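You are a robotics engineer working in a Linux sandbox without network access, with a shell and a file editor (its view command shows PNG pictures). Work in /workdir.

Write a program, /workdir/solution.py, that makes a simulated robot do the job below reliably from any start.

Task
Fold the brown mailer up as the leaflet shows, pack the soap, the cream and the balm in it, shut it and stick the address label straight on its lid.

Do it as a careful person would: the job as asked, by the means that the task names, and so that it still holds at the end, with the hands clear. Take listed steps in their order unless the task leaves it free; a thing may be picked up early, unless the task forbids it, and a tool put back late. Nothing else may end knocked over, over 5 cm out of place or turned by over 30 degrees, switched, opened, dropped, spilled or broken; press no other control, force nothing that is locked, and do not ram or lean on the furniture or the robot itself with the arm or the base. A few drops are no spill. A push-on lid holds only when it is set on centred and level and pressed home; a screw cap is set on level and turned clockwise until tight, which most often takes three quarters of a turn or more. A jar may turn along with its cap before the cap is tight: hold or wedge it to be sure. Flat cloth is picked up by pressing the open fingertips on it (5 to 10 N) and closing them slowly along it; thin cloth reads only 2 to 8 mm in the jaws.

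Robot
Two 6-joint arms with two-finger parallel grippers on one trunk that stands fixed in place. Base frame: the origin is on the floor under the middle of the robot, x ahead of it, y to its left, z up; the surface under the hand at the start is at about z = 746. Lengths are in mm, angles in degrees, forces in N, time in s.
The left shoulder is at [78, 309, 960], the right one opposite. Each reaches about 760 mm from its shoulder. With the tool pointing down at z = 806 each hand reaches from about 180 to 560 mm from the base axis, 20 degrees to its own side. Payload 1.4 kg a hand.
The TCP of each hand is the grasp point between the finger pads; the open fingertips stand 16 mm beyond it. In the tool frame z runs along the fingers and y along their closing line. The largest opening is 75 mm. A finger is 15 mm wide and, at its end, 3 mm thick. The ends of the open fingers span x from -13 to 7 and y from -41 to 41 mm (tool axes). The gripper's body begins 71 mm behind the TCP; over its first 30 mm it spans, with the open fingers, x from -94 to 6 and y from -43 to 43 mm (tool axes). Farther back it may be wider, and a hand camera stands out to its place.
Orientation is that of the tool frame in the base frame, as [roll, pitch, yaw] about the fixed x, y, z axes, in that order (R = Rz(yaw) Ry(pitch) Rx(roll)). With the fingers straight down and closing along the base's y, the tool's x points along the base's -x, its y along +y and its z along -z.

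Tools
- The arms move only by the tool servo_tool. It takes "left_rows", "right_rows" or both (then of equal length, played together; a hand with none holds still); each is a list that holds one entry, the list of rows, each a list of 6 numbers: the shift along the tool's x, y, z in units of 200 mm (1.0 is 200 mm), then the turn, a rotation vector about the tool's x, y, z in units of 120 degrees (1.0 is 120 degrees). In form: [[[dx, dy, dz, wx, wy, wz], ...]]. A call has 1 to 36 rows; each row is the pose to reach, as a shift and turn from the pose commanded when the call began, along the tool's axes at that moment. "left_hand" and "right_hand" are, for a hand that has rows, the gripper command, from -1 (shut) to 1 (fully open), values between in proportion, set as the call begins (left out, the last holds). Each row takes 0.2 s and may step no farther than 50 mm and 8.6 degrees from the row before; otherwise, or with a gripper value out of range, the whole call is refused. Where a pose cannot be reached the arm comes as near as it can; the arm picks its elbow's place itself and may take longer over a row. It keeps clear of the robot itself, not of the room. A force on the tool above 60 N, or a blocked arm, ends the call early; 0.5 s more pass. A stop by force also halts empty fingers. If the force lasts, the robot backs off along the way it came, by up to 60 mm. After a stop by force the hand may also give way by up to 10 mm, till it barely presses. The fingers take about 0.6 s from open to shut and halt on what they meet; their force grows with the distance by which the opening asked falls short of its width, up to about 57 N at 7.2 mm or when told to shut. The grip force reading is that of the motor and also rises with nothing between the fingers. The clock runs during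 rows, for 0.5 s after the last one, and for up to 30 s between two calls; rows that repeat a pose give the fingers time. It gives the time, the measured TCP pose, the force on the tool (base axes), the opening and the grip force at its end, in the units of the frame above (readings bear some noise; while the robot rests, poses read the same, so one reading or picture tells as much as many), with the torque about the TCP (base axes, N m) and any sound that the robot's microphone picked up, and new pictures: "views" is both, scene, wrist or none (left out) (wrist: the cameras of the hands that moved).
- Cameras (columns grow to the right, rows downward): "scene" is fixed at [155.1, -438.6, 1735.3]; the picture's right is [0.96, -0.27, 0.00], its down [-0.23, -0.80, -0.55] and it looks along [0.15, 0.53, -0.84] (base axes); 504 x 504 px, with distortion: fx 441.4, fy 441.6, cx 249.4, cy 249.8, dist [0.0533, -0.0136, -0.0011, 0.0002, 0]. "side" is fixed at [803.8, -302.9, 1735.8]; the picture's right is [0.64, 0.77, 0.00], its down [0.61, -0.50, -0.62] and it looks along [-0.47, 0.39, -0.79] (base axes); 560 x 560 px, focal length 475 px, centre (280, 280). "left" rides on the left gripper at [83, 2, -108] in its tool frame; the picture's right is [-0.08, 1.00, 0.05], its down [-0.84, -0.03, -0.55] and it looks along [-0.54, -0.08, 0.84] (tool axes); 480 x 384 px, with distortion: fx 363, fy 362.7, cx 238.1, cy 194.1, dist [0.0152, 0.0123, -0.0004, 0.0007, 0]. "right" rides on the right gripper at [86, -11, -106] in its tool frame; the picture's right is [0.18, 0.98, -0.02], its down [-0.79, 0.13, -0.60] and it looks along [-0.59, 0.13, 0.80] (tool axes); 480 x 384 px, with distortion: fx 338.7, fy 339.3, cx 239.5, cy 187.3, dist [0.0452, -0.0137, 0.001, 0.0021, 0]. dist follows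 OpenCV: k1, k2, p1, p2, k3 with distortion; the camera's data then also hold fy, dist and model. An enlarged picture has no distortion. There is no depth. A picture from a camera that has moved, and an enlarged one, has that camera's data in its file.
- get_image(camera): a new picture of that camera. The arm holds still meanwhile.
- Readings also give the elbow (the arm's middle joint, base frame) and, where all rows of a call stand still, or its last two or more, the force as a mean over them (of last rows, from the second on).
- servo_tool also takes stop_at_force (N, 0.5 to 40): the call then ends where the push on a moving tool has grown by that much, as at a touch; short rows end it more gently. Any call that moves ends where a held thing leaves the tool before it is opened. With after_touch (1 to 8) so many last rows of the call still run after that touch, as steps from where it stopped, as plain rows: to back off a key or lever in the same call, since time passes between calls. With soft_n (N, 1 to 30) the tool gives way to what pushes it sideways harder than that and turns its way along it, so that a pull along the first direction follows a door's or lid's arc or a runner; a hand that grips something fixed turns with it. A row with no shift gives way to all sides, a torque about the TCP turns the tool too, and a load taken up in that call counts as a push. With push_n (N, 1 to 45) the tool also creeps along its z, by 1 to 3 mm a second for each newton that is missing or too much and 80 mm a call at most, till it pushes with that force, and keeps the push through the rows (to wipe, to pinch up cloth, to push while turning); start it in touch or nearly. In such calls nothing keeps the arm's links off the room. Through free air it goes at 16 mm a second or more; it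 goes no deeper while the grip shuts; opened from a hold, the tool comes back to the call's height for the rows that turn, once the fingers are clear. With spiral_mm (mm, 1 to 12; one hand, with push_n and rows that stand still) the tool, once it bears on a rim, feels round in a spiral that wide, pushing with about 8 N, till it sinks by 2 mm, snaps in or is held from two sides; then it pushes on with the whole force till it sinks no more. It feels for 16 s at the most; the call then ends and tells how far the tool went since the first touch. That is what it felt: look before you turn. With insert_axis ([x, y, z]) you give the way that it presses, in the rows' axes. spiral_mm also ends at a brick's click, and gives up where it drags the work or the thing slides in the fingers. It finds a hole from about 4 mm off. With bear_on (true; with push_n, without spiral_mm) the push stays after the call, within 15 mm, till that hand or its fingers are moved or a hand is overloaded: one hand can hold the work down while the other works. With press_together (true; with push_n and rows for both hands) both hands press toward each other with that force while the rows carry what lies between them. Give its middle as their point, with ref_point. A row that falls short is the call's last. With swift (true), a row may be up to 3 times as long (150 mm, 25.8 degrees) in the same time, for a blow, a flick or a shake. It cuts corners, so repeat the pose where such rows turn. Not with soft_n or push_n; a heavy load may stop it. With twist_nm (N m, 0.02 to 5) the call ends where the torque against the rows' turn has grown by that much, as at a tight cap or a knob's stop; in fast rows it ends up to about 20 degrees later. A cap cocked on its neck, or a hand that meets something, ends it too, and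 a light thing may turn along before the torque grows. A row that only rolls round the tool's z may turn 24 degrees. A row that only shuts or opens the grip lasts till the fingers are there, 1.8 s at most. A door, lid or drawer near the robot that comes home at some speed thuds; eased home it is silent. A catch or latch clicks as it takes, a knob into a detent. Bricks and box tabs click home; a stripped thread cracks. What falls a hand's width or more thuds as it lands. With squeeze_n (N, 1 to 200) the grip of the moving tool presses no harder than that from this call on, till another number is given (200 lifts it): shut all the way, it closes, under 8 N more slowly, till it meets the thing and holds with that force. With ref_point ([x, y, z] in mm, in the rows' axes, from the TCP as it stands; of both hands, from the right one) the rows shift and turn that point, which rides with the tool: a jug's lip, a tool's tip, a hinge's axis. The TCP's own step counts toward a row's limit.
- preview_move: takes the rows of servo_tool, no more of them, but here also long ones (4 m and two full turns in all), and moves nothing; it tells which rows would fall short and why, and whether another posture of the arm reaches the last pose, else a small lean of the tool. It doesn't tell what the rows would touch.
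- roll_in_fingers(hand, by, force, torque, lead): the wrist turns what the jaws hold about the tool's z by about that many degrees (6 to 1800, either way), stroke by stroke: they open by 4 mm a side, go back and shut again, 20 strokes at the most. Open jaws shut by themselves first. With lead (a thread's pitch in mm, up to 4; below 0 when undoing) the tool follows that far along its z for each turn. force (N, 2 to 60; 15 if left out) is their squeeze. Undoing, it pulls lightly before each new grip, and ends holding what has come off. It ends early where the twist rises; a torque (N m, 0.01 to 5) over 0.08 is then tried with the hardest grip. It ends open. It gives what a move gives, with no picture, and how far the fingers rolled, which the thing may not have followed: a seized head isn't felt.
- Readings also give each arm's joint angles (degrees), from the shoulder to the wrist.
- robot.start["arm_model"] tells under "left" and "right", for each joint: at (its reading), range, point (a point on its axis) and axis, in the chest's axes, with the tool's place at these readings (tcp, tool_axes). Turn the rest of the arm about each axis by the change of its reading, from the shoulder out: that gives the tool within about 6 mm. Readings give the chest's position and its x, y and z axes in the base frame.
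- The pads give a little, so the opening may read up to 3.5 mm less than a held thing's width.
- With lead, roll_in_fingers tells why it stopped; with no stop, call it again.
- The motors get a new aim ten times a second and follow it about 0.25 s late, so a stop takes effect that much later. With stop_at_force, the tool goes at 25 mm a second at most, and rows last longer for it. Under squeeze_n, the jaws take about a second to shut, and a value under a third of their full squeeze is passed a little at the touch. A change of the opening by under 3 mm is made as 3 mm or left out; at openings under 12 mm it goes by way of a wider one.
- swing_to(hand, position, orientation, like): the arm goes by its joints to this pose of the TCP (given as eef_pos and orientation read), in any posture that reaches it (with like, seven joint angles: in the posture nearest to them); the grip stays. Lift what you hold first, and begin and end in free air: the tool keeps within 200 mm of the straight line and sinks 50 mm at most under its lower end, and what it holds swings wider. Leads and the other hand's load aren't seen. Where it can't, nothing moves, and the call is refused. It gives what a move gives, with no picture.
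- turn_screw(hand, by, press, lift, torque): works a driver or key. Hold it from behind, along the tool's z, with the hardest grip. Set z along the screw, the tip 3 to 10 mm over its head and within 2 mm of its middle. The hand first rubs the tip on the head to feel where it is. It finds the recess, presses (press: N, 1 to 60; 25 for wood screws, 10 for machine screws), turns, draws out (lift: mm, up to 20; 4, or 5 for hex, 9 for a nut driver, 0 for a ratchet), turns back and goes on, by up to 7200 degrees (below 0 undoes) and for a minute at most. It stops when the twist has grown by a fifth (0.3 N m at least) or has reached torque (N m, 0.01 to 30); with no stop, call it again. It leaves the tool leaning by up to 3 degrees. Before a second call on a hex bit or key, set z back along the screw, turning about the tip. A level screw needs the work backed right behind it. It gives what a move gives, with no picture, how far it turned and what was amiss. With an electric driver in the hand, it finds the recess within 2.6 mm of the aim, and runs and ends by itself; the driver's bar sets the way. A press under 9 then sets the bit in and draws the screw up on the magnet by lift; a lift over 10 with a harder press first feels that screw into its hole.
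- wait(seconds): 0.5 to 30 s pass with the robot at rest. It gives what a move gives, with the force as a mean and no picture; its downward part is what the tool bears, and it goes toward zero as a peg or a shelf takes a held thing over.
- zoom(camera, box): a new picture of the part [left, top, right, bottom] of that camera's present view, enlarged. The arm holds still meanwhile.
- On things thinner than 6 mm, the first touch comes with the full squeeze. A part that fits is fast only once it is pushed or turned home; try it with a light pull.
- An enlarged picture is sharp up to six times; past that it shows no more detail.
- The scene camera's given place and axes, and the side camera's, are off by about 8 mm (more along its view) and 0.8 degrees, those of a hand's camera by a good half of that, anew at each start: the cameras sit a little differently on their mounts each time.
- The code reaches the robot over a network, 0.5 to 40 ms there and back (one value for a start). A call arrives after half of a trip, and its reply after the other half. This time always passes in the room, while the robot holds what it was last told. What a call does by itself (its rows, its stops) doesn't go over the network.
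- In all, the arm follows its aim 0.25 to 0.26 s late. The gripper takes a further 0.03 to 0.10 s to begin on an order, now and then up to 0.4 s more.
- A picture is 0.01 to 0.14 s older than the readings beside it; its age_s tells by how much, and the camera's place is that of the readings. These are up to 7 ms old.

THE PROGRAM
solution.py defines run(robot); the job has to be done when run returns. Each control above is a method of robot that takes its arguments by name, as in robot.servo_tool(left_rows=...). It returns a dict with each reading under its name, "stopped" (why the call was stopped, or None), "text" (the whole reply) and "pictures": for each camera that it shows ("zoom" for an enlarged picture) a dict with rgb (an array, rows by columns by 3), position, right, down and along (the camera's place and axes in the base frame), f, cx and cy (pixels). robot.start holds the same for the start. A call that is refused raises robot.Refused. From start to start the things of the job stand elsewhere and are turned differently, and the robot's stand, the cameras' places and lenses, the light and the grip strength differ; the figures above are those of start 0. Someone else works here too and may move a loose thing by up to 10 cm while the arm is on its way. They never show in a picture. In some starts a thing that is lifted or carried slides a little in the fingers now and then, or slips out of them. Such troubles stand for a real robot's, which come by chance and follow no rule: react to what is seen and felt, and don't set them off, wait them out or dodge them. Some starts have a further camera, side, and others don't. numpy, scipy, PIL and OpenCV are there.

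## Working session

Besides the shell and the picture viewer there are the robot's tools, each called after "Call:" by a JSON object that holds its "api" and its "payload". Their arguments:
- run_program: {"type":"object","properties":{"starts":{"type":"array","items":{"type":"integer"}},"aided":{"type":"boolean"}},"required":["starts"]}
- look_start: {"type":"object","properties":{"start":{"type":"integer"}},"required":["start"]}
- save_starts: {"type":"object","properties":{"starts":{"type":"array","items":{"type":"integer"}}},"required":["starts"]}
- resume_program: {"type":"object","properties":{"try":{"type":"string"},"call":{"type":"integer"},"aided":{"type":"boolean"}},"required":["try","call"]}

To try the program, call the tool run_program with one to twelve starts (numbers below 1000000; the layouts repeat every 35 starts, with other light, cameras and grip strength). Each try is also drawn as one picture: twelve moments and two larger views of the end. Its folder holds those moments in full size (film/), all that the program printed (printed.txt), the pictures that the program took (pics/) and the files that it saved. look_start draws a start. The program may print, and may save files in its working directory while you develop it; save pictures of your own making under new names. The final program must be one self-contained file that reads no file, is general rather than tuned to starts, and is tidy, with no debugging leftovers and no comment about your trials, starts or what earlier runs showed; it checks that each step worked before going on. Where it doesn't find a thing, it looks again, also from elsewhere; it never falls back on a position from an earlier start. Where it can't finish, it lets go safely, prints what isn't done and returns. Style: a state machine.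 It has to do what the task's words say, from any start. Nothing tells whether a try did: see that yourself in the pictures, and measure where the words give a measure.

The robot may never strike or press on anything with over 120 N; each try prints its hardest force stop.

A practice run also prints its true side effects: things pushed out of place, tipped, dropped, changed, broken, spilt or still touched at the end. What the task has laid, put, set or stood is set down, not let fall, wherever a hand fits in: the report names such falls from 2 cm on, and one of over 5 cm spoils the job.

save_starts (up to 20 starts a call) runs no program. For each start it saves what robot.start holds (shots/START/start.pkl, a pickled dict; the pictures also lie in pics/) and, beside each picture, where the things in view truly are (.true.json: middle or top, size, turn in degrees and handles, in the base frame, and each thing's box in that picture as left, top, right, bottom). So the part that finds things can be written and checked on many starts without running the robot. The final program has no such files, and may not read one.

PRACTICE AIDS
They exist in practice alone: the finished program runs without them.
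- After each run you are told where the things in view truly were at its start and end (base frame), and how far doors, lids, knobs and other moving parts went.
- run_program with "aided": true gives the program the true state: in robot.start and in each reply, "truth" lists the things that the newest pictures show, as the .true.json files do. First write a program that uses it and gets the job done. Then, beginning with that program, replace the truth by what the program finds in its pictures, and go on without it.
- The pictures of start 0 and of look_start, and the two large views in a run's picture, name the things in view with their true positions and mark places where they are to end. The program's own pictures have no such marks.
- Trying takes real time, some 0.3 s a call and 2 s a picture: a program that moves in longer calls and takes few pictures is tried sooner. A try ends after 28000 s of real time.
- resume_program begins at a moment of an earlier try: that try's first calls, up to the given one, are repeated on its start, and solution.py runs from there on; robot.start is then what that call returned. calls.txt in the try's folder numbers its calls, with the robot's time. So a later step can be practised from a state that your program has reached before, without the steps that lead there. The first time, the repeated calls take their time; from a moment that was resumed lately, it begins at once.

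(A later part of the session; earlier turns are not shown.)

```bash
cd /workdir && sed -i "s/if n=='pack'/if n=='pick'/" tools/mock.py && cat tools/mock.py tools/build.py && tools/bm e20 049_start31/ck_207.pkl 31 30
```

```text
"""dry run of solution.py with an ideal fake robot (no physics); pictures are those of the start"""
import sys,pickle,os,numpy as np
from scipy.spatial.transform import Rotation
g={'__name__':'sol'}; exec(compile(open('/workdir/solution.py').read(),'solution.py','exec'),g)
def width():
    f=sys._getframe()
    while f:
        n=f.f_code.co_name
        if n in('take_side','roll_flap'): return 8.6
        if n=='pick': return f.f_locals.get('width',30)
        f=f.f_back
    return 2
class R:
    Refused=RuntimeError
    def __init__(s,n):
        s.start=pickle.load(open(f'/workdir/shots/{n}/start.pkl','rb')); s.r={k:v for k,v in s.start.items() if k not in('pictures','arm_model')}; s.r['pictures']={}; s.first=True
    def servo_tool(s,**k):
        job=g['DEV']['job']; n=0
        for h,a in job.arms.items():
            if s.first: s.r[h+'_grip_width']=a.opening
            if h+'_rows' in k:
                rows=np.array(k[h+'_rows'][0]); n=len(rows); assert n<=36
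                rows=np.r_[np.zeros((1,6)),rows]; m=3 if k.get('swift') else 1
                assert np.linalg.norm(np.diff(rows[:,:3],axis=0),axis=1).max()*200<=50*m,'step'
                Q=Rotation.from_rotvec(rows[:,3:]*120,degrees=True); assert np.degrees((Q[:-1].inv()*Q[1:]).magnitude().max())<=8.6*m,'turn'
            T=a.chain.links(a.wanted)[0]; s.r[h+'_eef_pos']=list(T[:3,3]); s.r[h+'_orientation']=list(Rotation.from_matrix(T[:3,:3]).as_euler('xyz',degrees=True))
            s.r[h+'_joint angles']=list(np.insert(a.wanted,2,0))
            if h+'_hand' in k: s.r[h+'_grip_width']=max(width(),37.5*(k[h+'_hand']+1))
        s.first=False; s.r['clock']+=.2*n+.55
        return dict(s.r)
    def preview_move(s,**k): print('p',end='',flush=True); return dict(text='')
    def wait(s,seconds): return dict(s.r)
    def get_image(s,camera): return dict(stopped=None,pictures={camera:s.start['pictures'][camera]})
    def zoom(s,camera,box): return dict(stopped=None,pictures={'zoom':s.start['pictures'][camera]})
os.makedirs('/tmp/mock',exist_ok=True); os.chdir('/tmp/mock')
g['MOCK']=True
g['run'](R(int(sys.argv[1]) if len(sys.argv)>1 else 0)); print(open('notes.txt').read())
"""build.py exp/NAME.py [checkpoint.pkl] -> solution.py (development build)"""
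import sys,glob,base64,zlib
parts=[open(f).read() for f in sorted(glob.glob('/workdir/src/[a-z]_*.py'))]
s='\n'.join(l for p in parts for l in p.split('\n') if not l.endswith('# DEV'))
ck=base64.b64encode(zlib.compress(open(sys.argv[2],'rb').read())).decode() if len(sys.argv)>2 else ''
s+='\nCHECKPOINT = %r\n'%ck+open(sys.argv[1]).read()
compile(s,'solution.py','exec')
open('/workdir/solution.py','w').write(s)
[208 0s] choose right (36,) [0.]
[213 8s] choose left (180, 20, 0) [0.]
[215 13s] 
[217 20s] 
[218 23s] 
[220 26s] 
[221 26s] choose left (0, 20, 0) [0.]
[223 35s] 
[225 42s] 
[226 45s] 
[228 48s] 
[229 48s] choose left (0, 20, 0) [0.]
[231 57s] 
[233 65s] 
[234 67s] 
[236 70s] 
[242 76s]   
[242 76s] == CHECKPOINT packed TRUE 
[242 76s] wall 2 cpu 3
```

```bash
cd /workdir/tools && python3 - <<'E'
from dev import *
L=pickle.load(open('/workdir/runs/062_start31/log.pkl','rb'))
np.set_printoptions(precision=1,suppress=True)
for e in L[:8]:
    b=[t for t in e['reply'].get('truth',[]) if t['name']=='brown mailer']
    print(e['n'],e['tool'],[(apply(e['pose'][h],TIP),apply(e['pose'][h],TIP)-apply(e['goal'][h],TIP),e['reply'][h+'_contact_force']) for h in HANDS],b and b[0]['yaw']+90)
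E
cat dev.py
```

```text
import sys; sys.path[:0]=['/workdir/src','/workdir/tools']
import pickle,glob,json,time
from sheet import sheet
from PIL import Image
from b_card import *
np.set_printoptions(precision=2,suppress=True,linewidth=200)
def readpose(r,h): return frame(Rotation.from_euler('xyz',r[h+'_orientation'],degrees=True).as_matrix(),r[h+'_eef_pos'])
def truth_frame(r):
    m=[t for t in r['truth'] if t['name']=='brown mailer'][0]
    return placed(m['centre'][0],m['centre'][1],m['yaw']+90,m['centre'][2]-1.5)
def overlay(view,pose,angles,s=2,spread=1.5,only=None):
    im=cv2.resize(view.rgb,None,fx=s,fy=s,interpolation=cv2.INTER_CUBIC)
    index,lift,across,found,w=match_edges(view,pose,angles,spread,only)
    P,_,F=cut_edges(angles); px=view.project(P[index]+lift[:,None]*F[index],pose)
    for p,f,ww,a in zip(px,found,w,across):
        ok=ww>.1 and abs((p-f)@a)<1.2
        cv2.circle(im,tuple(int(round(v*16)) for v in (p+.5)*s-.5),20,(0,255,0) if ok else (255,0,0),-1,cv2.LINE_AA,4)
    return imTraceback (most recent call last):
  File "<stdin>", line 6, in <module>
NameError: name 'TIP' is not defined
```

```bash
cd /workdir/tools && python3 - <<'E'
from dev import *
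TIP=(0,0,16)
L=pickle.load(open('/workdir/runs/062_start31/log.pkl','rb'))
np.set_printoptions(precision=1,suppress=True)
for e in L[3:8]:
    b=[t for t in e['reply'].get('truth',[]) if t['name']=='brown mailer']
    print(e['n'],*[x for h in HANDS for x in (apply(e['pose'][h],TIP),apply(e['pose'][h],TIP)-apply(e['goal'][h],TIP),e['reply'][h+'_contact_force'])],b and b[0]['yaw']+90)
E
```

```text
294 [381.2  55.4  62.7] [ 1.1  1.2 -0.9] [1.4, 1.4, 10.2] [375.8 -94.7  64.5] [-1.7  1.2  0.9] [-2.6, -1.1, 1.6] -2.0
295 [381.3  55.3  62.7] [ 1.2  1.2 -0.9] [2.8, 0.9, 8.3] [375.4 -96.   61.7] [-2.1 -0.2 -2. ] [1.3, 0.4, 8.9] -2.0
296 [357.3  49.4  62.2] [14.9  4.6 -1.4] [0.7, 2.9, 10.8] [389.4 -92.6  61.6] [-25.7  -6.1  -2. ] [-0.2, -0.8, 12.1] 10.0
297 [344.1  46.7  92.6] [ 1.6  2.  -1. ] [0.4, -0.7, -0.6] [412.9 -83.1  94.9] [-2.2  3.3  1.3] [2.1, 0.1, -0.6] 12.0
298 [237.1 436.8 215.9] [-0.1 -0.6 -1.3] [-1.7, -2.6, -2.2] [413.  -83.4  94.9] [-2.2  3.1  1.3] [-0.4, 0.3, -1.5] 12.0
```

```bash
cd /workdir && python3 - <<'E'
s=open('src/f_moves.py').read()
s=s.replace('''for stop in stops + stops[-1:]]
            pushes[hand] = [force * (0.17 * unit(b[:3, 3] - a[:3, 3] - 1e-6 * EZ) - EZ)
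                            for a, b in zip(paths[hand], paths[hand][1:])]''','''for stop in stops]
            pushes[hand] = np.array([force * (0.3 * unit(b[:3, 3] - a[:3, 3] - 0.5 * EZ) - EZ)
                                     for a, b in zip(paths[hand], paths[hand][1:])])''')
s=s.replace('''        self.rig.play({hand: path[1:] for hand, path in paths.items()}, None, pushes)
''','''        count, extra = len(stages) - 1, {hand: np.zeros(3) for hand in paths}
        for rows in np.array_split(np.arange(count), math.ceil(count / 3)) + [[count - 1]]:
            self.rig.play({h: [paths[h][i + 1] for i in rows] for h in paths}, None, {h: pushes[h][rows] + extra[h] for h in paths})
            extra = {h: np.clip(extra[h] + 0.6 * self.arms[h].lag() * vec(1, 1, 0), -0.3 * force, 0.3 * force) for h in paths}
            for h in paths: st(self, "slide %s" % extra[h], h)  # TRACE
''')
open('src/f_moves.py','w').write(s)
s=open('src/k_lid.py').read()
s=s.replace("(110, 59), (110, 66)):","(110, 60), (109, 69)):").replace("[on_lid(69, 125, 60), on_lid(71, 132, 72), on_lid(73, 139, 72)]","[on_lid(72, 125, 60), on_lid(74, 132, 72), on_lid(76, 139, 72)]").replace("{hand: [-3 * EZ]})\n        st(self, \"opened\"","{hand: [-5 * EZ - 0.7 * ahead]})\n        st(self, \"opened\"")
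s=s.replace("((82, 165, 4),","((84, 165, 5),")
open('src/k_lid.py','w').write(s)
s=open('src/z_dev.py').read()
s=s.replace('''    job.rig.call('wait', seconds=0.5)
    if DEV['truth'] is None: return
    job.angles.update(true_angles())
''','''    seen = {}
    for c in (*job.rig.fixed, *HANDS):
        job.rig.picture(c) if c in HANDS else job.rig.close_up(c, apply(job.place, cut_edges(job.angles)[0] * 1.15))
        seen.update(true_angles())
    if DEV['truth'] is None: return
    DEV['log'][-1]['look'] = (dict(job.angles), seen, true_place(job))
    job.angles.update(seen)
''')
open('src/z_dev.py','w').write(s)
E
cat > exp/e20.py <<'E'
def main(robot):
    job=revive(Labeller,robot); rig=job.rig; true_obstacles(job); rig.heard=''; true_look(job)
    del job.obstacles['goods']
    for n,p,h in (('soap',(579,367,-118,15),(39,22.5,9)),('cream',(484,358,49,15.5),(52,16,9.5)),('balm',(420,368,-140,15.5),(37.5,11.5,9.5))): job.obstacles[n]=Block(W()@placed(*p),vec(*h))
    P=W()@placed(374,-398,9,75); job.label=Block(P,vec(57,38,0))
    job.obstacles['feeder']=(P@frame(p=(30,0,-40)),vec(56,58,36)); job.obstacles['cloth']=(placed(400,-700,0),vec(400,230,72))
    job.take_side('right'); job.carry('right',placed(390,-30,40)); true_look(job)
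    for n,z in (('cream',3),('balm',3),('soap',22)): job.pack(n,z); rig.picture('left')
    job.park('left'); shots(job,apply(job.place,(0,0,40)))
    job.carry('right',placed(390,-30,0)); true_look(job); note(lab('soap'),lab('cream'),lab('balm'))
    checkpoint(job,'packed')
    job.turn_wing('left'); true_look(job); job.pinch_wing('left'); true_look(job); checkpoint(job,'left wing')
    job.take_side('left'); job.let_go('right'); true_look(job)
    job.turn_wing('right'); true_look(job); job.pinch_wing('right'); job.carry('left',placed(390,-30,18)); true_look(job); checkpoint(job,'wings')
    job.break_tuck('right'); true_look(job); checkpoint(job,'tuck')
    job.shut_lid('right'); job.angles.update(lid=90,tuck=90); true_look(job); job.park('left'); checkpoint(job,'shut')
    job.stick_label(); true_look(job); note(lab(),lab('brown mailer'),tr('lid'))
E
tools/bm e20 049_start31/ck_207.pkl 31 70 | grep -v "^\[[0-9 s]*\] *\(TRUE \)*$"
```

```text
[211 0s] choose right (36,) [0.]
[219 8s] choose left (180, 20, 0) [0.]
[227 26s] choose left (0, 20, 0) [0.]
[235 48s] choose left (0, 20, 0) [0.]
[251 76s] == CHECKPOINT packed TRUE 
[251 76s] choose left (50, 95) [0.  0.  0.3]
[262 93s] choose left (20,) [0.  0.7]
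[273 104s] == CHECKPOINT left wing TRUE 
[273 104s] choose left (48,) [0.3]
[282 113s] choose right (50, 105) [0.  0.  0.4]
[293 131s] choose right (28,) [0.2 0.8]
[293 131s] q[  9  27 108  25  28 -67] margin 26 plate 208 table 91 mate 112 lid 1 boxes [35, 65, 156, 178]
[305 143s] == CHECKPOINT wings TRUE 
[305 143s] choose right (60, 15, 85) [0.5 0.4 0.5]
[305 143s] uck('right'); true_look(job); checkpoint(job,'tuck') | self.go(hand, at(*pick, now) @ frame(p=(0, 0, -60)), 30, [at(*pick, now)]) | self.rig.play({hand: path}, None if grip is None else {hand: grip}) | args = {h + "_rows": [self.arms[h].rows(p[part], pushes[h][part])] for h, p in paths.items()} | raise Failure(f"the {self.hand} hand cannot reach its next pose") | sol.Failure: the right hand cannot reach its next pose
[305 143s] wall 4 cpu 5
```

```bash
cd /workdir && python3 - <<'E'
s=open('exp/e20.py').read()
s=s.replace("job.pinch_wing('right'); job.carry('left',placed(390,-30,18));","job.pinch_wing('right');").replace("job.break_tuck('right');","job.break_tuck('right'); job.lift_off('right',40); job.carry('left',placed(390,-30,20));")
open('exp/e20.py','w').write(s)
E
tools/bm e20 049_start31/ck_207.pkl 31 50 | grep -v "^\[[0-9 s]*\] *\(TRUE \)*$" | tail -22
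```

```text
[211 0s] choose right (36,) [0.]
[219 8s] choose left (180, 20, 0) [0.]
[227 26s] choose left (0, 20, 0) [0.]
[235 48s] choose left (0, 20, 0) [0.]
[251 76s] == CHECKPOINT packed TRUE 
[251 76s] choose left (50, 95) [0.  0.  0.3]
[262 93s] choose left (20,) [0.  0.7]
[273 104s] == CHECKPOINT left wing TRUE 
[273 104s] choose left (48,) [0.3]
[282 113s] choose right (50, 105) [0.  0.  0.4]
[293 131s] choose right (28,) [0.2 0.8]
[293 131s] q[  9  27 108  25  28 -67] margin 26 plate 208 table 91 mate 112 lid 1 boxes [35, 65, 156, 178]
[304 142s] == CHECKPOINT wings TRUE 
[304 142s] choose right (50, 55, 85) [0. 0. 0.]
[318 157s] == CHECKPOINT tuck TRUE 
[318 157s] choose right (50,) [4.3 0. ]
[318 157s] q[ 22  51  39  88  38 -83] margin -0 plate 272 table 166 mate 91 bottom 38 boxes [35, 222, 169, 182]
[318 157s] angles.update(lid=90,tuck=90); true_look(job); job.park('left'); checkpoint(job,'shut') | lean, = self.choose(hand, [(b / 150, (b,)) for b in range(0, 51, 5)], | [(lambda b, k=k: at(b, *k), self.shape({"tuck": k[0], "lid": k[1]}), opening) | for k in (start, (110, 66))], False, ["tuck", "lid", "front"]) | raise Failure(f"the {hand} hand has no room for its move") | sol.Failure: the right hand has no room for its move
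[318 157s] wall 4 cpu 4
```

```bash
cd /workdir && python3 - <<'E'
s=open('exp/e20.py').read()
s=s.replace(" job.lift_off('right',40); job.carry('left',placed(390,-30,20));","")
open('exp/e20.py','w').write(s)
E
tools/bm e20 049_start31/ck_207.pkl 31 50 | grep -v "^\[[0-9 s]*\] *\(TRUE \)*$" | tail -14
```

```text
[304 142s] == CHECKPOINT wings TRUE 
[304 142s] choose right (50, 55, 85) [0. 0. 0.]
[315 153s] == CHECKPOINT tuck TRUE 
[315 153s] choose right (35,) [0. 0.]
[321 162s] plan left ['74/66/162', '74/66/162'] [0.1 0.4]
[321 162s] search left 3 [[12.  12.  12.  12.  12.  12.  12.  12.  12. ]
 [12.  12.  12.  12.  12.   8.3 12.  12.  12. ]]
[345 189s] == CHECKPOINT shut TRUE 
[345 189s] label plan (-1, 0) 45 45 30 1.89
[345 189s] slide left 90/20/180 0.00
[347 194s] slide right -90/20/180 0.00
[368 226s] no room at 1 2.03 2.03
[368 226s] Traceback (most recent call last): | main(robot) | job.stick_label(); true_look(job); note(lab(),lab('brown mailer'),tr('lid')) | self.dab((48, 34)) | poses = self.plan("left", stops, opening=opening, turns=turns) | raise Failure(f"the {hand} hand has no room for its move") | sol.Failure: the left hand has no room for its move
[368 226s] wall 6 cpu 7
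```

```bash
cd /workdir && python3 - <<'E'
s=open('src/m_label.py').read()
s=s.replace('''        self.dab((48, 34))
''','''        pin, = self.plan("left", [Stop(apply(self.place, (44, 14, HEIGHT + 2)), EZ, self.angles, lean=60)], lambda t: t[:, 2, 2])
        self.go("left", shifted(pin, 20 * EZ), 0, [pin], 40)
        self.rig.press("left", -7 * EZ)
''').replace("self.dab((20, 6, -8, -22, -36, -48))","self.dab(np.linspace(48, -48, 8))").replace('''            st(self, "dab", "left"); note(lab())  # TRACE\n''','')
open('src/m_label.py','w').write(s)
E
tools/bm e20 049_start31/ck_207.pkl 31 50 | grep -v "^\[[0-9 s]*\] *\(TRUE \)*$" | tail -4
```

```text
[368 226s] plan left ['60/22/18'] [0.6]
[377 241s] no room at 1 2.03 2.03
[377 241s] Traceback (most recent call last): | main(robot) | job.stick_label(); true_look(job); note(lab(),lab('brown mailer'),tr('lid')) | self.dab(np.linspace(48, -48, 8)) | poses = self.plan("left", stops, opening=opening, turns=turns) | raise Failure(f"the {hand} hand has no room for its move") | sol.Failure: the left hand has no room for its move
[377 241s] wall 6 cpu 7
```

```bash
cd /workdir && python3 - <<'E'
s=open('src/m_label.py').read()
s=s.replace("Stop(apply(self.place, (u, 0, HEIGHT + 1 + u / 40)), EZ, self.angles, lean=35) for u","self.on_top(u, 0) for u").replace("Stop(apply(self.place, (44, 14, HEIGHT + 2)), EZ, self.angles, lean=60)], lambda t: t[:, 2, 2]","self.on_top(44, 14)], lambda t: 2 * t[:, 2, 2] + t[:, 0, 0] / 2")
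s=s.replace('''    def dab(''','''    def on_top(self, u, v):
        return self.behind("lid", (LID_AT + DEPTH - u, v), {})

    def dab(''')
open('src/m_label.py','w').write(s)
E
tools/bm e20 049_start31/ck_207.pkl 31 50 | grep -v "^\[[0-9 s]*\] *\(TRUE \)*$" | tail -4
```

```text
[347 194s] slide right -90/20/180 0.00
[368 226s] plan left ['180/11/144'] [0.3]
[377 239s] plan left ['180/21/180', '180/21/180', '180/21/180', '180/21/180', '180/21/180', '180/21/180', '180/21/180', '180/21/180'] [0.3 0.3 0.3 0.3 0.3 0.3 0.3 0.2]
[393 260s] wall 7 cpu 8
```

Call:
{"api": "resume_program", "payload": {"try": "049_start31", "call": 207, "aided": true}}

```text
start 31: the program ran to its end; ended at 762 s after 187 calls; force stops 0; side effects: order flap is still touched; order right side is still touched; cream was let fall 5 cm into its place; picture: runs/063_start31/film.png
truly, at the start (base frame, mm): brown mailer middle [376.0, -38.0, 746.0], turned -91.0 degrees; soap middle [579.0, 367.0, 759.0], turned -118.0 degrees; brown mailer inside top [380.0, -38.0, 747.0], turned -91.0 degrees; cream middle [484.0, 358.0, 760.0], turned 49.0 degrees; balm middle [420.0, 368.0, 759.0], turned -140.0 degrees; address label middle [374.0, -398.0, 819.0], turned -81.0 degrees; label feeder middle [399.0, -394.0, 782.0], turned -81.0 degrees; teal t-shirt middle [297.0, -599.0, 781.0], its own corners (two of the hem, then the upper outer ends) [[291.0, -678.0, 746.0], [285.0, -605.0, 746.0], [393.0, -556.0, 745.0], [210.0, -647.0, 745.0]], the middle of its top edge [315.0, -516.0, 749.0], 19% lying open; brown mailer right inner wall middle [374.0, -237.0, 746.0], turned to 0.0 degrees (shut 90.0, open 0.0); brown mailer right wall top middle [374.0,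 -203.0, 746.0], turned to 0.0 degrees (shut 90.0, open 0.0); washcloth middle [508.0, -575.0, 766.0], its own corners [[493.0, -622.0, 747.0], [571.0, -539.0, 747.0], [474.0, -552.0, 784.0], [410.0, -638.0, 747.0]], 28% lying open; brown mailer right front ear middle [288.0, -157.0, 746.0], turned to -0.0 degrees (shut 90.0, open 0.0); brown mailer right outer wall middle [375.0, -168.0, 746.0], turned to -0.0 degrees (shut 90.0, open 0.0); order board middle [484.0, 379.0, 747.0], turned -88.0 degrees; brown mailer right back ear middle [462.0, -159.0, 746.0], turned to 0.0 degrees (shut 90.0, open 0.0); left drawer of the table middle [431.0, 290.0, 649.0], slid to 0.0 (shut 0.0, open 310.0)
truly, at the end (base frame, mm): brown mailer middle [273.0, -332.0, 762.0], turned 149.0 degrees; soap middle [304.0, -376.0, 791.0], turned -40.0 degrees; brown mailer inside top [271.0, -335.0, 763.0], turned 149.0 degrees; cream middle [283.0, -379.0, 771.0], turned 147.0 degrees; balm middle [316.0, -357.0, 771.0], turned -44.0 degrees; address label middle [406.0, -429.0, 820.0], turned -77.0 degrees; brown mailer tuck flap middle [241.0, -415.0, 958.0], turned to 13.8 degrees (shut 90.0, open 0.0); brown mailer lid middle [243.0, -399.0, 878.0], turned to -13.2 degrees (shut 90.0, open 0.0); brown mailer right lid wing middle [182.0, -335.0, 891.0], turned to 92.2 degrees (shut 90.0, open 0.0); brown mailer left lid wing middle [330.0, -425.0, 877.0], turned to 89.0 degrees (shut 90.0, open 0.0); brown mailer back wall middle [245.0, -382.0, 794.0], turned to 88.0 degrees (shut 90.0, open 0.0); brown mailer right wall top middle [196.0, -285.0, 832.0], turned to 86.2 degrees (shut 90.0, open 0.0); brown mailer left wall top middle [358.0, -383.0, 818.0], turned to 84.1 degrees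 (shut 90.0, open 0.0); brown mailer right outer wall middle [191.0, -282.0, 801.0], turned to 89.6 degrees (shut 90.0, open 0.0); brown mailer left back ear middle [339.0, -410.0, 785.0], turned to 91.0 degrees (shut 90.0, open 0.0); brown mailer left inner wall middle [353.0, -380.0, 787.0], turned to 95.3 degrees (shut 90.0, open 0.0)
truly, parts that move: brown mailer right inner wall turns from 90 (shut) to 0 (open) degrees: 0 at the start, 0 to 93.7 on the way, 93.2 at the end; brown mailer right wall top turns from 90 (shut) to 0 (open) degrees: 0 at the start, 0 to 88.6 on the way, 86.2 at the end; brown mailer right front ear turns from 90 (shut) to 0 (open) degrees: -0 at the start, -0 to 90 on the way, 90 at the end; brown mailer right outer wall turns from 90 (shut) to 0 (open) degrees: -0 at the start, -0 to 90.4 on the way, 89.6 at the end; brown mailer right back ear turns from 90 (shut) to 0 (open) degrees: 0 at the start, 0 to 90 on the way, 89.9 at the end; left drawer of the table slides from 0 (shut) to 310 (open) mm: 0 at the start, 0 to 0 on the way, 0 at the end; brown mailer right lid wing turns from 90 (shut) to 0 (open) degrees: 0.2 at the start, 0.1 to 158.9 on the way, 92.2 at the end; right drawer of the table slides from 0 (shut) to 310 (open) mm: 0 at the start, 0 to 0 on the way, 0 at the end
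```

```bash
cd /workdir && tools/n | cut -c1-170 | grep -v "^\[[0-9 s]*\] $\|choose\|guide\|plan" | sed 's/ F \[[^]]*\]//'
```

```text
[211 0s] look [0. 0. 0.] Rfront ear=90 Rinner=93 Router=90 Rtop=87 box[388, -27, 746] yaw-2 tilt0
[213 448s] took r at [-11.7 -94.8 42.2] err [0.3 0.1 0.2] w 8.60 Linner=98 Rback ear=90 back=89 front=90
[219 452s] look [1.1 0.1 0.2] box[392, -36, 746] yaw39 tilt0
[221 459s] gripped cream l at [317.8 250.9 11.9] err [-1.5 1.9 -2.1] w 30.80 
[221 459s] [481.0, 360.0, 760.0] 49.0 0 [750.0, 769.0]
[223 466s] above l at [ 2.7 1.5 99.1] err [ 1.4 1.5 -1.9] w 30.80 Ltop=81
[223 466s] [392.0, -38.0, 846.0] -51.0 8 [834.0, 858.0]
[224 469s] down l at [ 3. -28.8 58.4] err [-11. -28.8 47.4] w 30.80 box[408, -52, 746] yaw36 tilt0
[224 469s] [413.0, -60.0, 809.0] -53.0 10 [790.0, 827.0]
[226 472s] out l at [ 2.4 -0.2 100.7] err [ 1. -0.2 -0.3] w 37.80 Rtop=88 box[406, -50, 746] yaw37 tilt0
[226 472s] [412.0, -58.0, 757.0] -54.0 0 [747.0, 767.0]
[229 482s] gripped balm l at [273.7 296.7 13.5] err [-1.9 -0.1 -0.5] w 22.60 box[405, -48, 746] yaw37 tilt0
[229 482s] [419.0, 368.0, 759.0] -140.0 0 [750.0, 769.0]
[231 489s] above l at [-21.4 1.4 100.8] err [-1.8 1.4 -0.2] w 22.60 box[404, -48, 746] yaw37 tilt0
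[231 489s] [375.0, -52.0, 846.0] 129.0 1 [836.0, 856.0]
[232 492s] down l at [-21.5 -4.5 27.4] err [-3.5 -4.5 16.4] w 23.00 Louter=90
[232 492s] [380.0, -57.0, 775.0] 129.0 3 [765.0, 785.0]
[234 495s] out l at [-21.3 0.6 99.6] err [-1.7 0.6 -1.4] w 30.00 
[234 495s] [379.0, -59.0, 759.0] 125.0 90 [747.0, 771.0]
[237 506s] gripped soap l at [398.9 198.2 9.3] err [-0.1 1.7 -4.7] w 45.20 
[237 506s] [576.0, 369.0, 759.0] -118.0 0 [750.0, 768.0]
[239 514s] above l at [-11.6 3. 95.8] err [-0.1 3. -5.2] w 45.20 box[404, -47, 746] yaw37 tilt0
[239 514s] [378.0, -43.0, 846.0] 129.0 6 [834.0, 857.0]
[240 517s] down l at [-2.9 2.9 31.2] err [1.1 2.9 1.2] w 45.20 
[240 517s] [387.0, -37.0, 782.0] 129.0 5 [771.0, 793.0]
[242 519s] out l at [ -8.9 -0.2 100.3] err [ 2.5 -0.2 -0.7] w 52.30 
[242 519s] [389.0, -35.0, 778.0] 129.0 6 [767.0, 790.0]
[251 526s] look [0.9 0.5 0.7] box[393, -35, 746] yaw0 tilt0
[251 526s] [381.0, -23.0, 779.0] 95.0 6 [767.0, 790.0] [392.0, -49.0, 757.0] -89.0 0 [747.0, 767.0] [360.0, -34.0, 759.0] 91.0 90 [747.0, 771.0]
[251 526s] == CHECKPOINT packed 
[253 534s] wing gripped l at [ 60.6 113.1 128.3] err [ 0.6 0.6 -2.1] w 2.00 Llid wing=-6
[254 539s] wing turned l at [ 31.1 88.2 128. ] err [-0.4 1.5 -2.5] w 2.00 Llid wing=89 box[392, -35, 746] yaw0 tilt0
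[258 547s] wing free l at [ 5.6 128.2 160.7] err [-0.3 -1. 1.3] w 26.10 Llid wing=49 box[393, -36, 746] yaw0 tilt0
[262 547s] look [ 0.9 -0.5 0.7] 
[267 557s] wing pinched l at [ 48.7 53.4 124. ] err [-0.2 -3.3 1.6] w 14.80 Llid wing=160 lid=0
[269 563s] wing free l at [ 41.6 117.2 121.1] err [ 1.1 0.5 -1.2] w 38.20 Llid wing=91
[273 563s] look [ 0.9 -0.5 -0.3] 
[273 563s] == CHECKPOINT left wing 
[275 570s] took l at [-12.8 96.8 41.4] err [-0.8 1.9 -0.6] w 8.60 box[393, -35, 746] yaw-1 tilt0
[282 574s] look [ 0.9 0.5 -0.3] Lfront ear=90 Rtop=87
[284 582s] wing gripped r at [ 55.2 -114.4 129.7] err [-0.7 -1.7 -0.7] w 2.00 
[285 586s] wing turned r at [ 29.3 -82.3 129.6] err [-1. -0.1 -0.6] w 2.00 Rlid wing=99
[289 595s] wing free r at [ 2.4 -122.4 165.6] err [ 0.6 -0.6 3.4] w 26.10 Rlid wing=56
[293 595s] look [ 0.9 0.5 -0.3] Lback ear=90
[293 595s] q[ 10 25 112 22 28 -67] margin 26 plate 200 table 91 mate 107 lid 1 boxes [35, 66, 168, 179]
[298 604s] wing pinched r at [ 47.4 -53.8 124.4] err [-1.4 2.9 2.1] w 16.00 Rlid wing=159 lid=1
[300 611s] wing free r at [ 40.3 -117.5 121.2] err [-0. -0.8 -1. ] w 37.80 Rlid wing=92
[304 611s] look [ 0.9 0.5 -0.3] 
[304 611s] == CHECKPOINT wings 
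[306 615s] tuck gripped r at [ 56.5 -54.7 201.4] err [ 0.4 0.3 -1.4] w 2.00 
[307 618s] tuck turned r at [ 47.8 -54.1 179.7] err [-2.2 0.9 0.5] w 2.00 box[396, -34, 746] yaw1 tilt0 lid=-4 tuck flap=79
[311 626s] tuck free r at [ 6.7 -101.6 219.9] err [ 1. -0.6 0.8] w 26.10 box[395, -34, 746] yaw0 tilt0 lid=1 tuck flap=43
[315 626s] look [2.9 1.5 0.7] 
[315 626s] == CHECKPOINT tuck 
[321 635s] search left 3 [[12. 12. 12. 12. 12. 12. 12. 12. 7.5]
 [12. 12. 12. 12. 12. 6. 12. 12. 12. ]]
[323 643s] swing 88 7 [ 0.6 -0.2 -0.3] -0.5 r at [ 17.2 1.8 172.6] err [-5.4 1.8 0.7] w 47.20 box[393, -25, 746] yaw1 tilt0 lid=11 tuck flap=80
[324 644s] swing 97 10 [ 1.1 0. -1.6] -1.5 r at [ 17.1 1.3 161.4] err [-2.2 1.3 -0.5] w 47.20 lid=13 tuck flap=94
[325 645s] swing 100 16 [ 0.7 -0.5 -1.2] -1.7 r at [ 12.6 1.9 151.5] err [ 2. 1.9 -1.6] w 47.20 lid=17 tuck flap=103
[326 646s] swing 100 24 [ 0.7 -0.1 -2.2] -3.2 r at [ 3.9 -0.3 143.3] err [ 2.8 -0.3 -1.6] w 47.20 lid=21 tuck flap=106
[327 647s] swing 101 32 [-0.1 -0.5 -1.3] -3.5 r at [ -6.9 -1.2 133.1] err [ 3.3 -1.2 -2.4] w 47.20 lid=30
[328 648s] swing 104 40 [-0.7 -0.7 -0.5] -3.5 r at [-17.1 -0.7 122.9] err [ 1.3 -0.7 -0.9] w 47.60 lid=38
[329 649s] swing 107 47 [-0. 0.2 -1.8] -3.4 r at [-23.3 -1.2 112.8] err [ 0.2 -1.2 0.3] w 47.60 lid=46
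[330 650s] swing 110 53 [ 0.2 0.5 -2. ] -3.4 r at [-27.5 -1.6 100.3] err [-1.4 -1.6 -2. ] w 47.20 lid=54 tuck flap=107
[331 651s] swing 110 60 [-0.1 0.2 -1.2] -3.3 r at [-32.6 -1. 87.4] err [-2.4 -1. -4.7] w 47.20 lid=62
[332 653s] swing 109 69 [-0.7 0.3 -1.1] -3.3 r at [-30.9 -0.9 80.7] err [ 3.2 -0.9 2.2] w 47.20 lid=65 tuck flap=113
[333 655s] opened r at [-34.4 4.7 84.6] err [14.4 4.7 13.9] w 71.80 box[379, -22, 746] yaw2 tilt0 lid=47 tuck flap=65
[334 656s] pressed r at [-21.1 10.8 92.9] err [33.6 10.8 21.9] w 71.80 box[379, -19, 746] yaw1 tilt0 lid=33 tuck flap=76
[334 656s] lid=33 tuck flap=76
[335 657s] pressed r at [-15.4 12.1 91.3] err [40.6 12.1 25.8] w 71.80 box[378, -18, 746] yaw1 tilt0 lid=29 tuck flap=82
[335 657s] lid=29 tuck flap=82
[336 658s] pressed r at [-12.5 10.8 89.1] err [43.6 10.8 26.3] w 71.80 box[378, -18, 749] yaw1 tilt3 lid=33
[336 658s] lid=33 tuck flap=82
[340 677s] off r at [-53.9 -1.6 130.9] err [ 2.2 -1.6 -1.9] w 71.00 box[346, -27, 746] yaw-2 tilt0 lid=24 tuck flap=60
[340 677s] lid=24 tuck flap=60
[344 677s] look [-45.8 6.2 -2. ] 
[345 680s] == CHECKPOINT shut 
[345 680s] slide left 90/20/180 0.00
[347 686s] slide right -90/20/180 0.00
[347 686s] search right 4 [[ 12. 12. 12. 12. 12. -1.6 12. 12. 12. ]
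 [ 12. 12. 12. 12. 12. -13.5 12. 12. 12. ]]
[350 694s] slide [ 2.1 -0.7 0. ] l at [-37.8 90.9 38.1] err [-26.1 16.8 -25.5] w 0.00 Ltop=83 box[392, -130, 746] yaw-85 tilt1 lid=77 tuck flap=-105
[350 694s] slide [-1.3 -0.1 0. ] r at [ 38.2 -57.1 95. ] err [26.5 17. 31.3] w 2.30 
[351 696s] slide [ 2.6 -0.5 0. ] l at [-34.2 83.1 41.8] err [-11. 11.8 -21.9] w 0.00 box[392, -129, 749] yaw-85 tilt3 tuck flap=-109
[351 696s] slide [-1.3 -0.3 0. ] r at [ 37.6 -52.5 94.6] err [14.4 18.8 30.9] w 2.30 
[352 697s] slide [ 2.6 -0.4 0. ] l at [-39.9 77.2 43. ] err [ -5.8 10.4 -20.6] w 0.00 box[391, -128, 755] yaw-85 tilt10 tuck flap=-116
[352 697s] slide [-0.4 -1.4 0. ] r at [ 37.7 -44.9 94. ] err [ 3.6 21.9 30.3] w 2.30 
[353 698s] slide [2.4 0.5 0. ] l at [-48.9 69.5 43.8] err [ -4.8 8.8 -19.8] w 0.00 box[402, -126, 763] yaw-86 tilt17 tuck flap=-124
[353 698s] slide [ 0.2 -2.7 0. ] r at [ 48.5 -33.9 92.3] err [ 4.5 26.7 28.6] w 2.00 
[354 699s] slide [2.3 0.9 0. ] l at [-57.8 63.9 42.9] err [ -4.7 10.8 -20.8] w 0.00 box[412, -136, 777] yaw-87 tilt34 tuck flap=-140
[354 699s] slide [-0. -2.7 0. ] r at [ 58.8 -27.6 82.7] err [ 5.8 25.4 19.1] w 2.00 
[355 700s] slide [2.3 1.3 0. ] l at [-59.7 65.8 42.3] err [ -6.7 12.7 -21.3] w 0.00 box[412, -136, 778] yaw-87 tilt35
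[355 700s] slide [-0.2 -2.7 0. ] r at [ 58.8 -27.3 82.5] err [ 5.7 25.7 18.9] w 2.00 
[363 715s] label pinched r at [-246.5 -286.8 122.2] err [ 17.6 -17.7 34.3] w 3.90 back=89 box[473, -209, 830] yaw238 tilt53 lid=-23 tuck flap=9
[365 722s] over lid r at [ 13.7 -1.5 201.2] err [10.9 -1.5 14.3] w 2.70 box[410, 29, 748] yaw227 tilt2 lid=5 tuck flap=-48
[365 722s] [374.0, -398.0, 819.0] -81.0 0 [819.0, 820.0]
[366 724s] touched r at [ 35.5 4.1 186.5] err [32.7 4.1 45.6] w 2.70 box[410, 29, 746] yaw227 tilt0 lid=19 tuck flap=-72
[366 724s] [374.0, -398.0, 819.0] -81.0 0 [819.0, 820.0]
[367 727s] laid r at [ 27.7 5.6 174.3] err [65.4 5.6 91.3] w 3.50 box[409, 28, 746] yaw227 tilt0 tuck flap=-86
[367 727s] [374.0, -398.0, 819.0] -81.0 0 [819.0, 820.0]
[373 735s] released r at [-30. -1.5 120.9] err [31. -1.5 35.4] w 20.70 Llid wing=88 back=91 box[335, -68, 746] yaw241 tilt0 lid=59 tuck flap=-125
[373 735s] [374.0, -398.0, 819.0] -81.0 0 [819.0, 820.0]
[394 762s] [406.0, -429.0, 820.0] -77.0 0 [819.0, 821.0] [273.0, -332.0, 762.0] 149.0 4 [752.0, 771.0] back=88 box[273, -332, 762] yaw239 tilt4 lid=-13 tuck flap=14
[394 762s] wall 688 cpu 9
```

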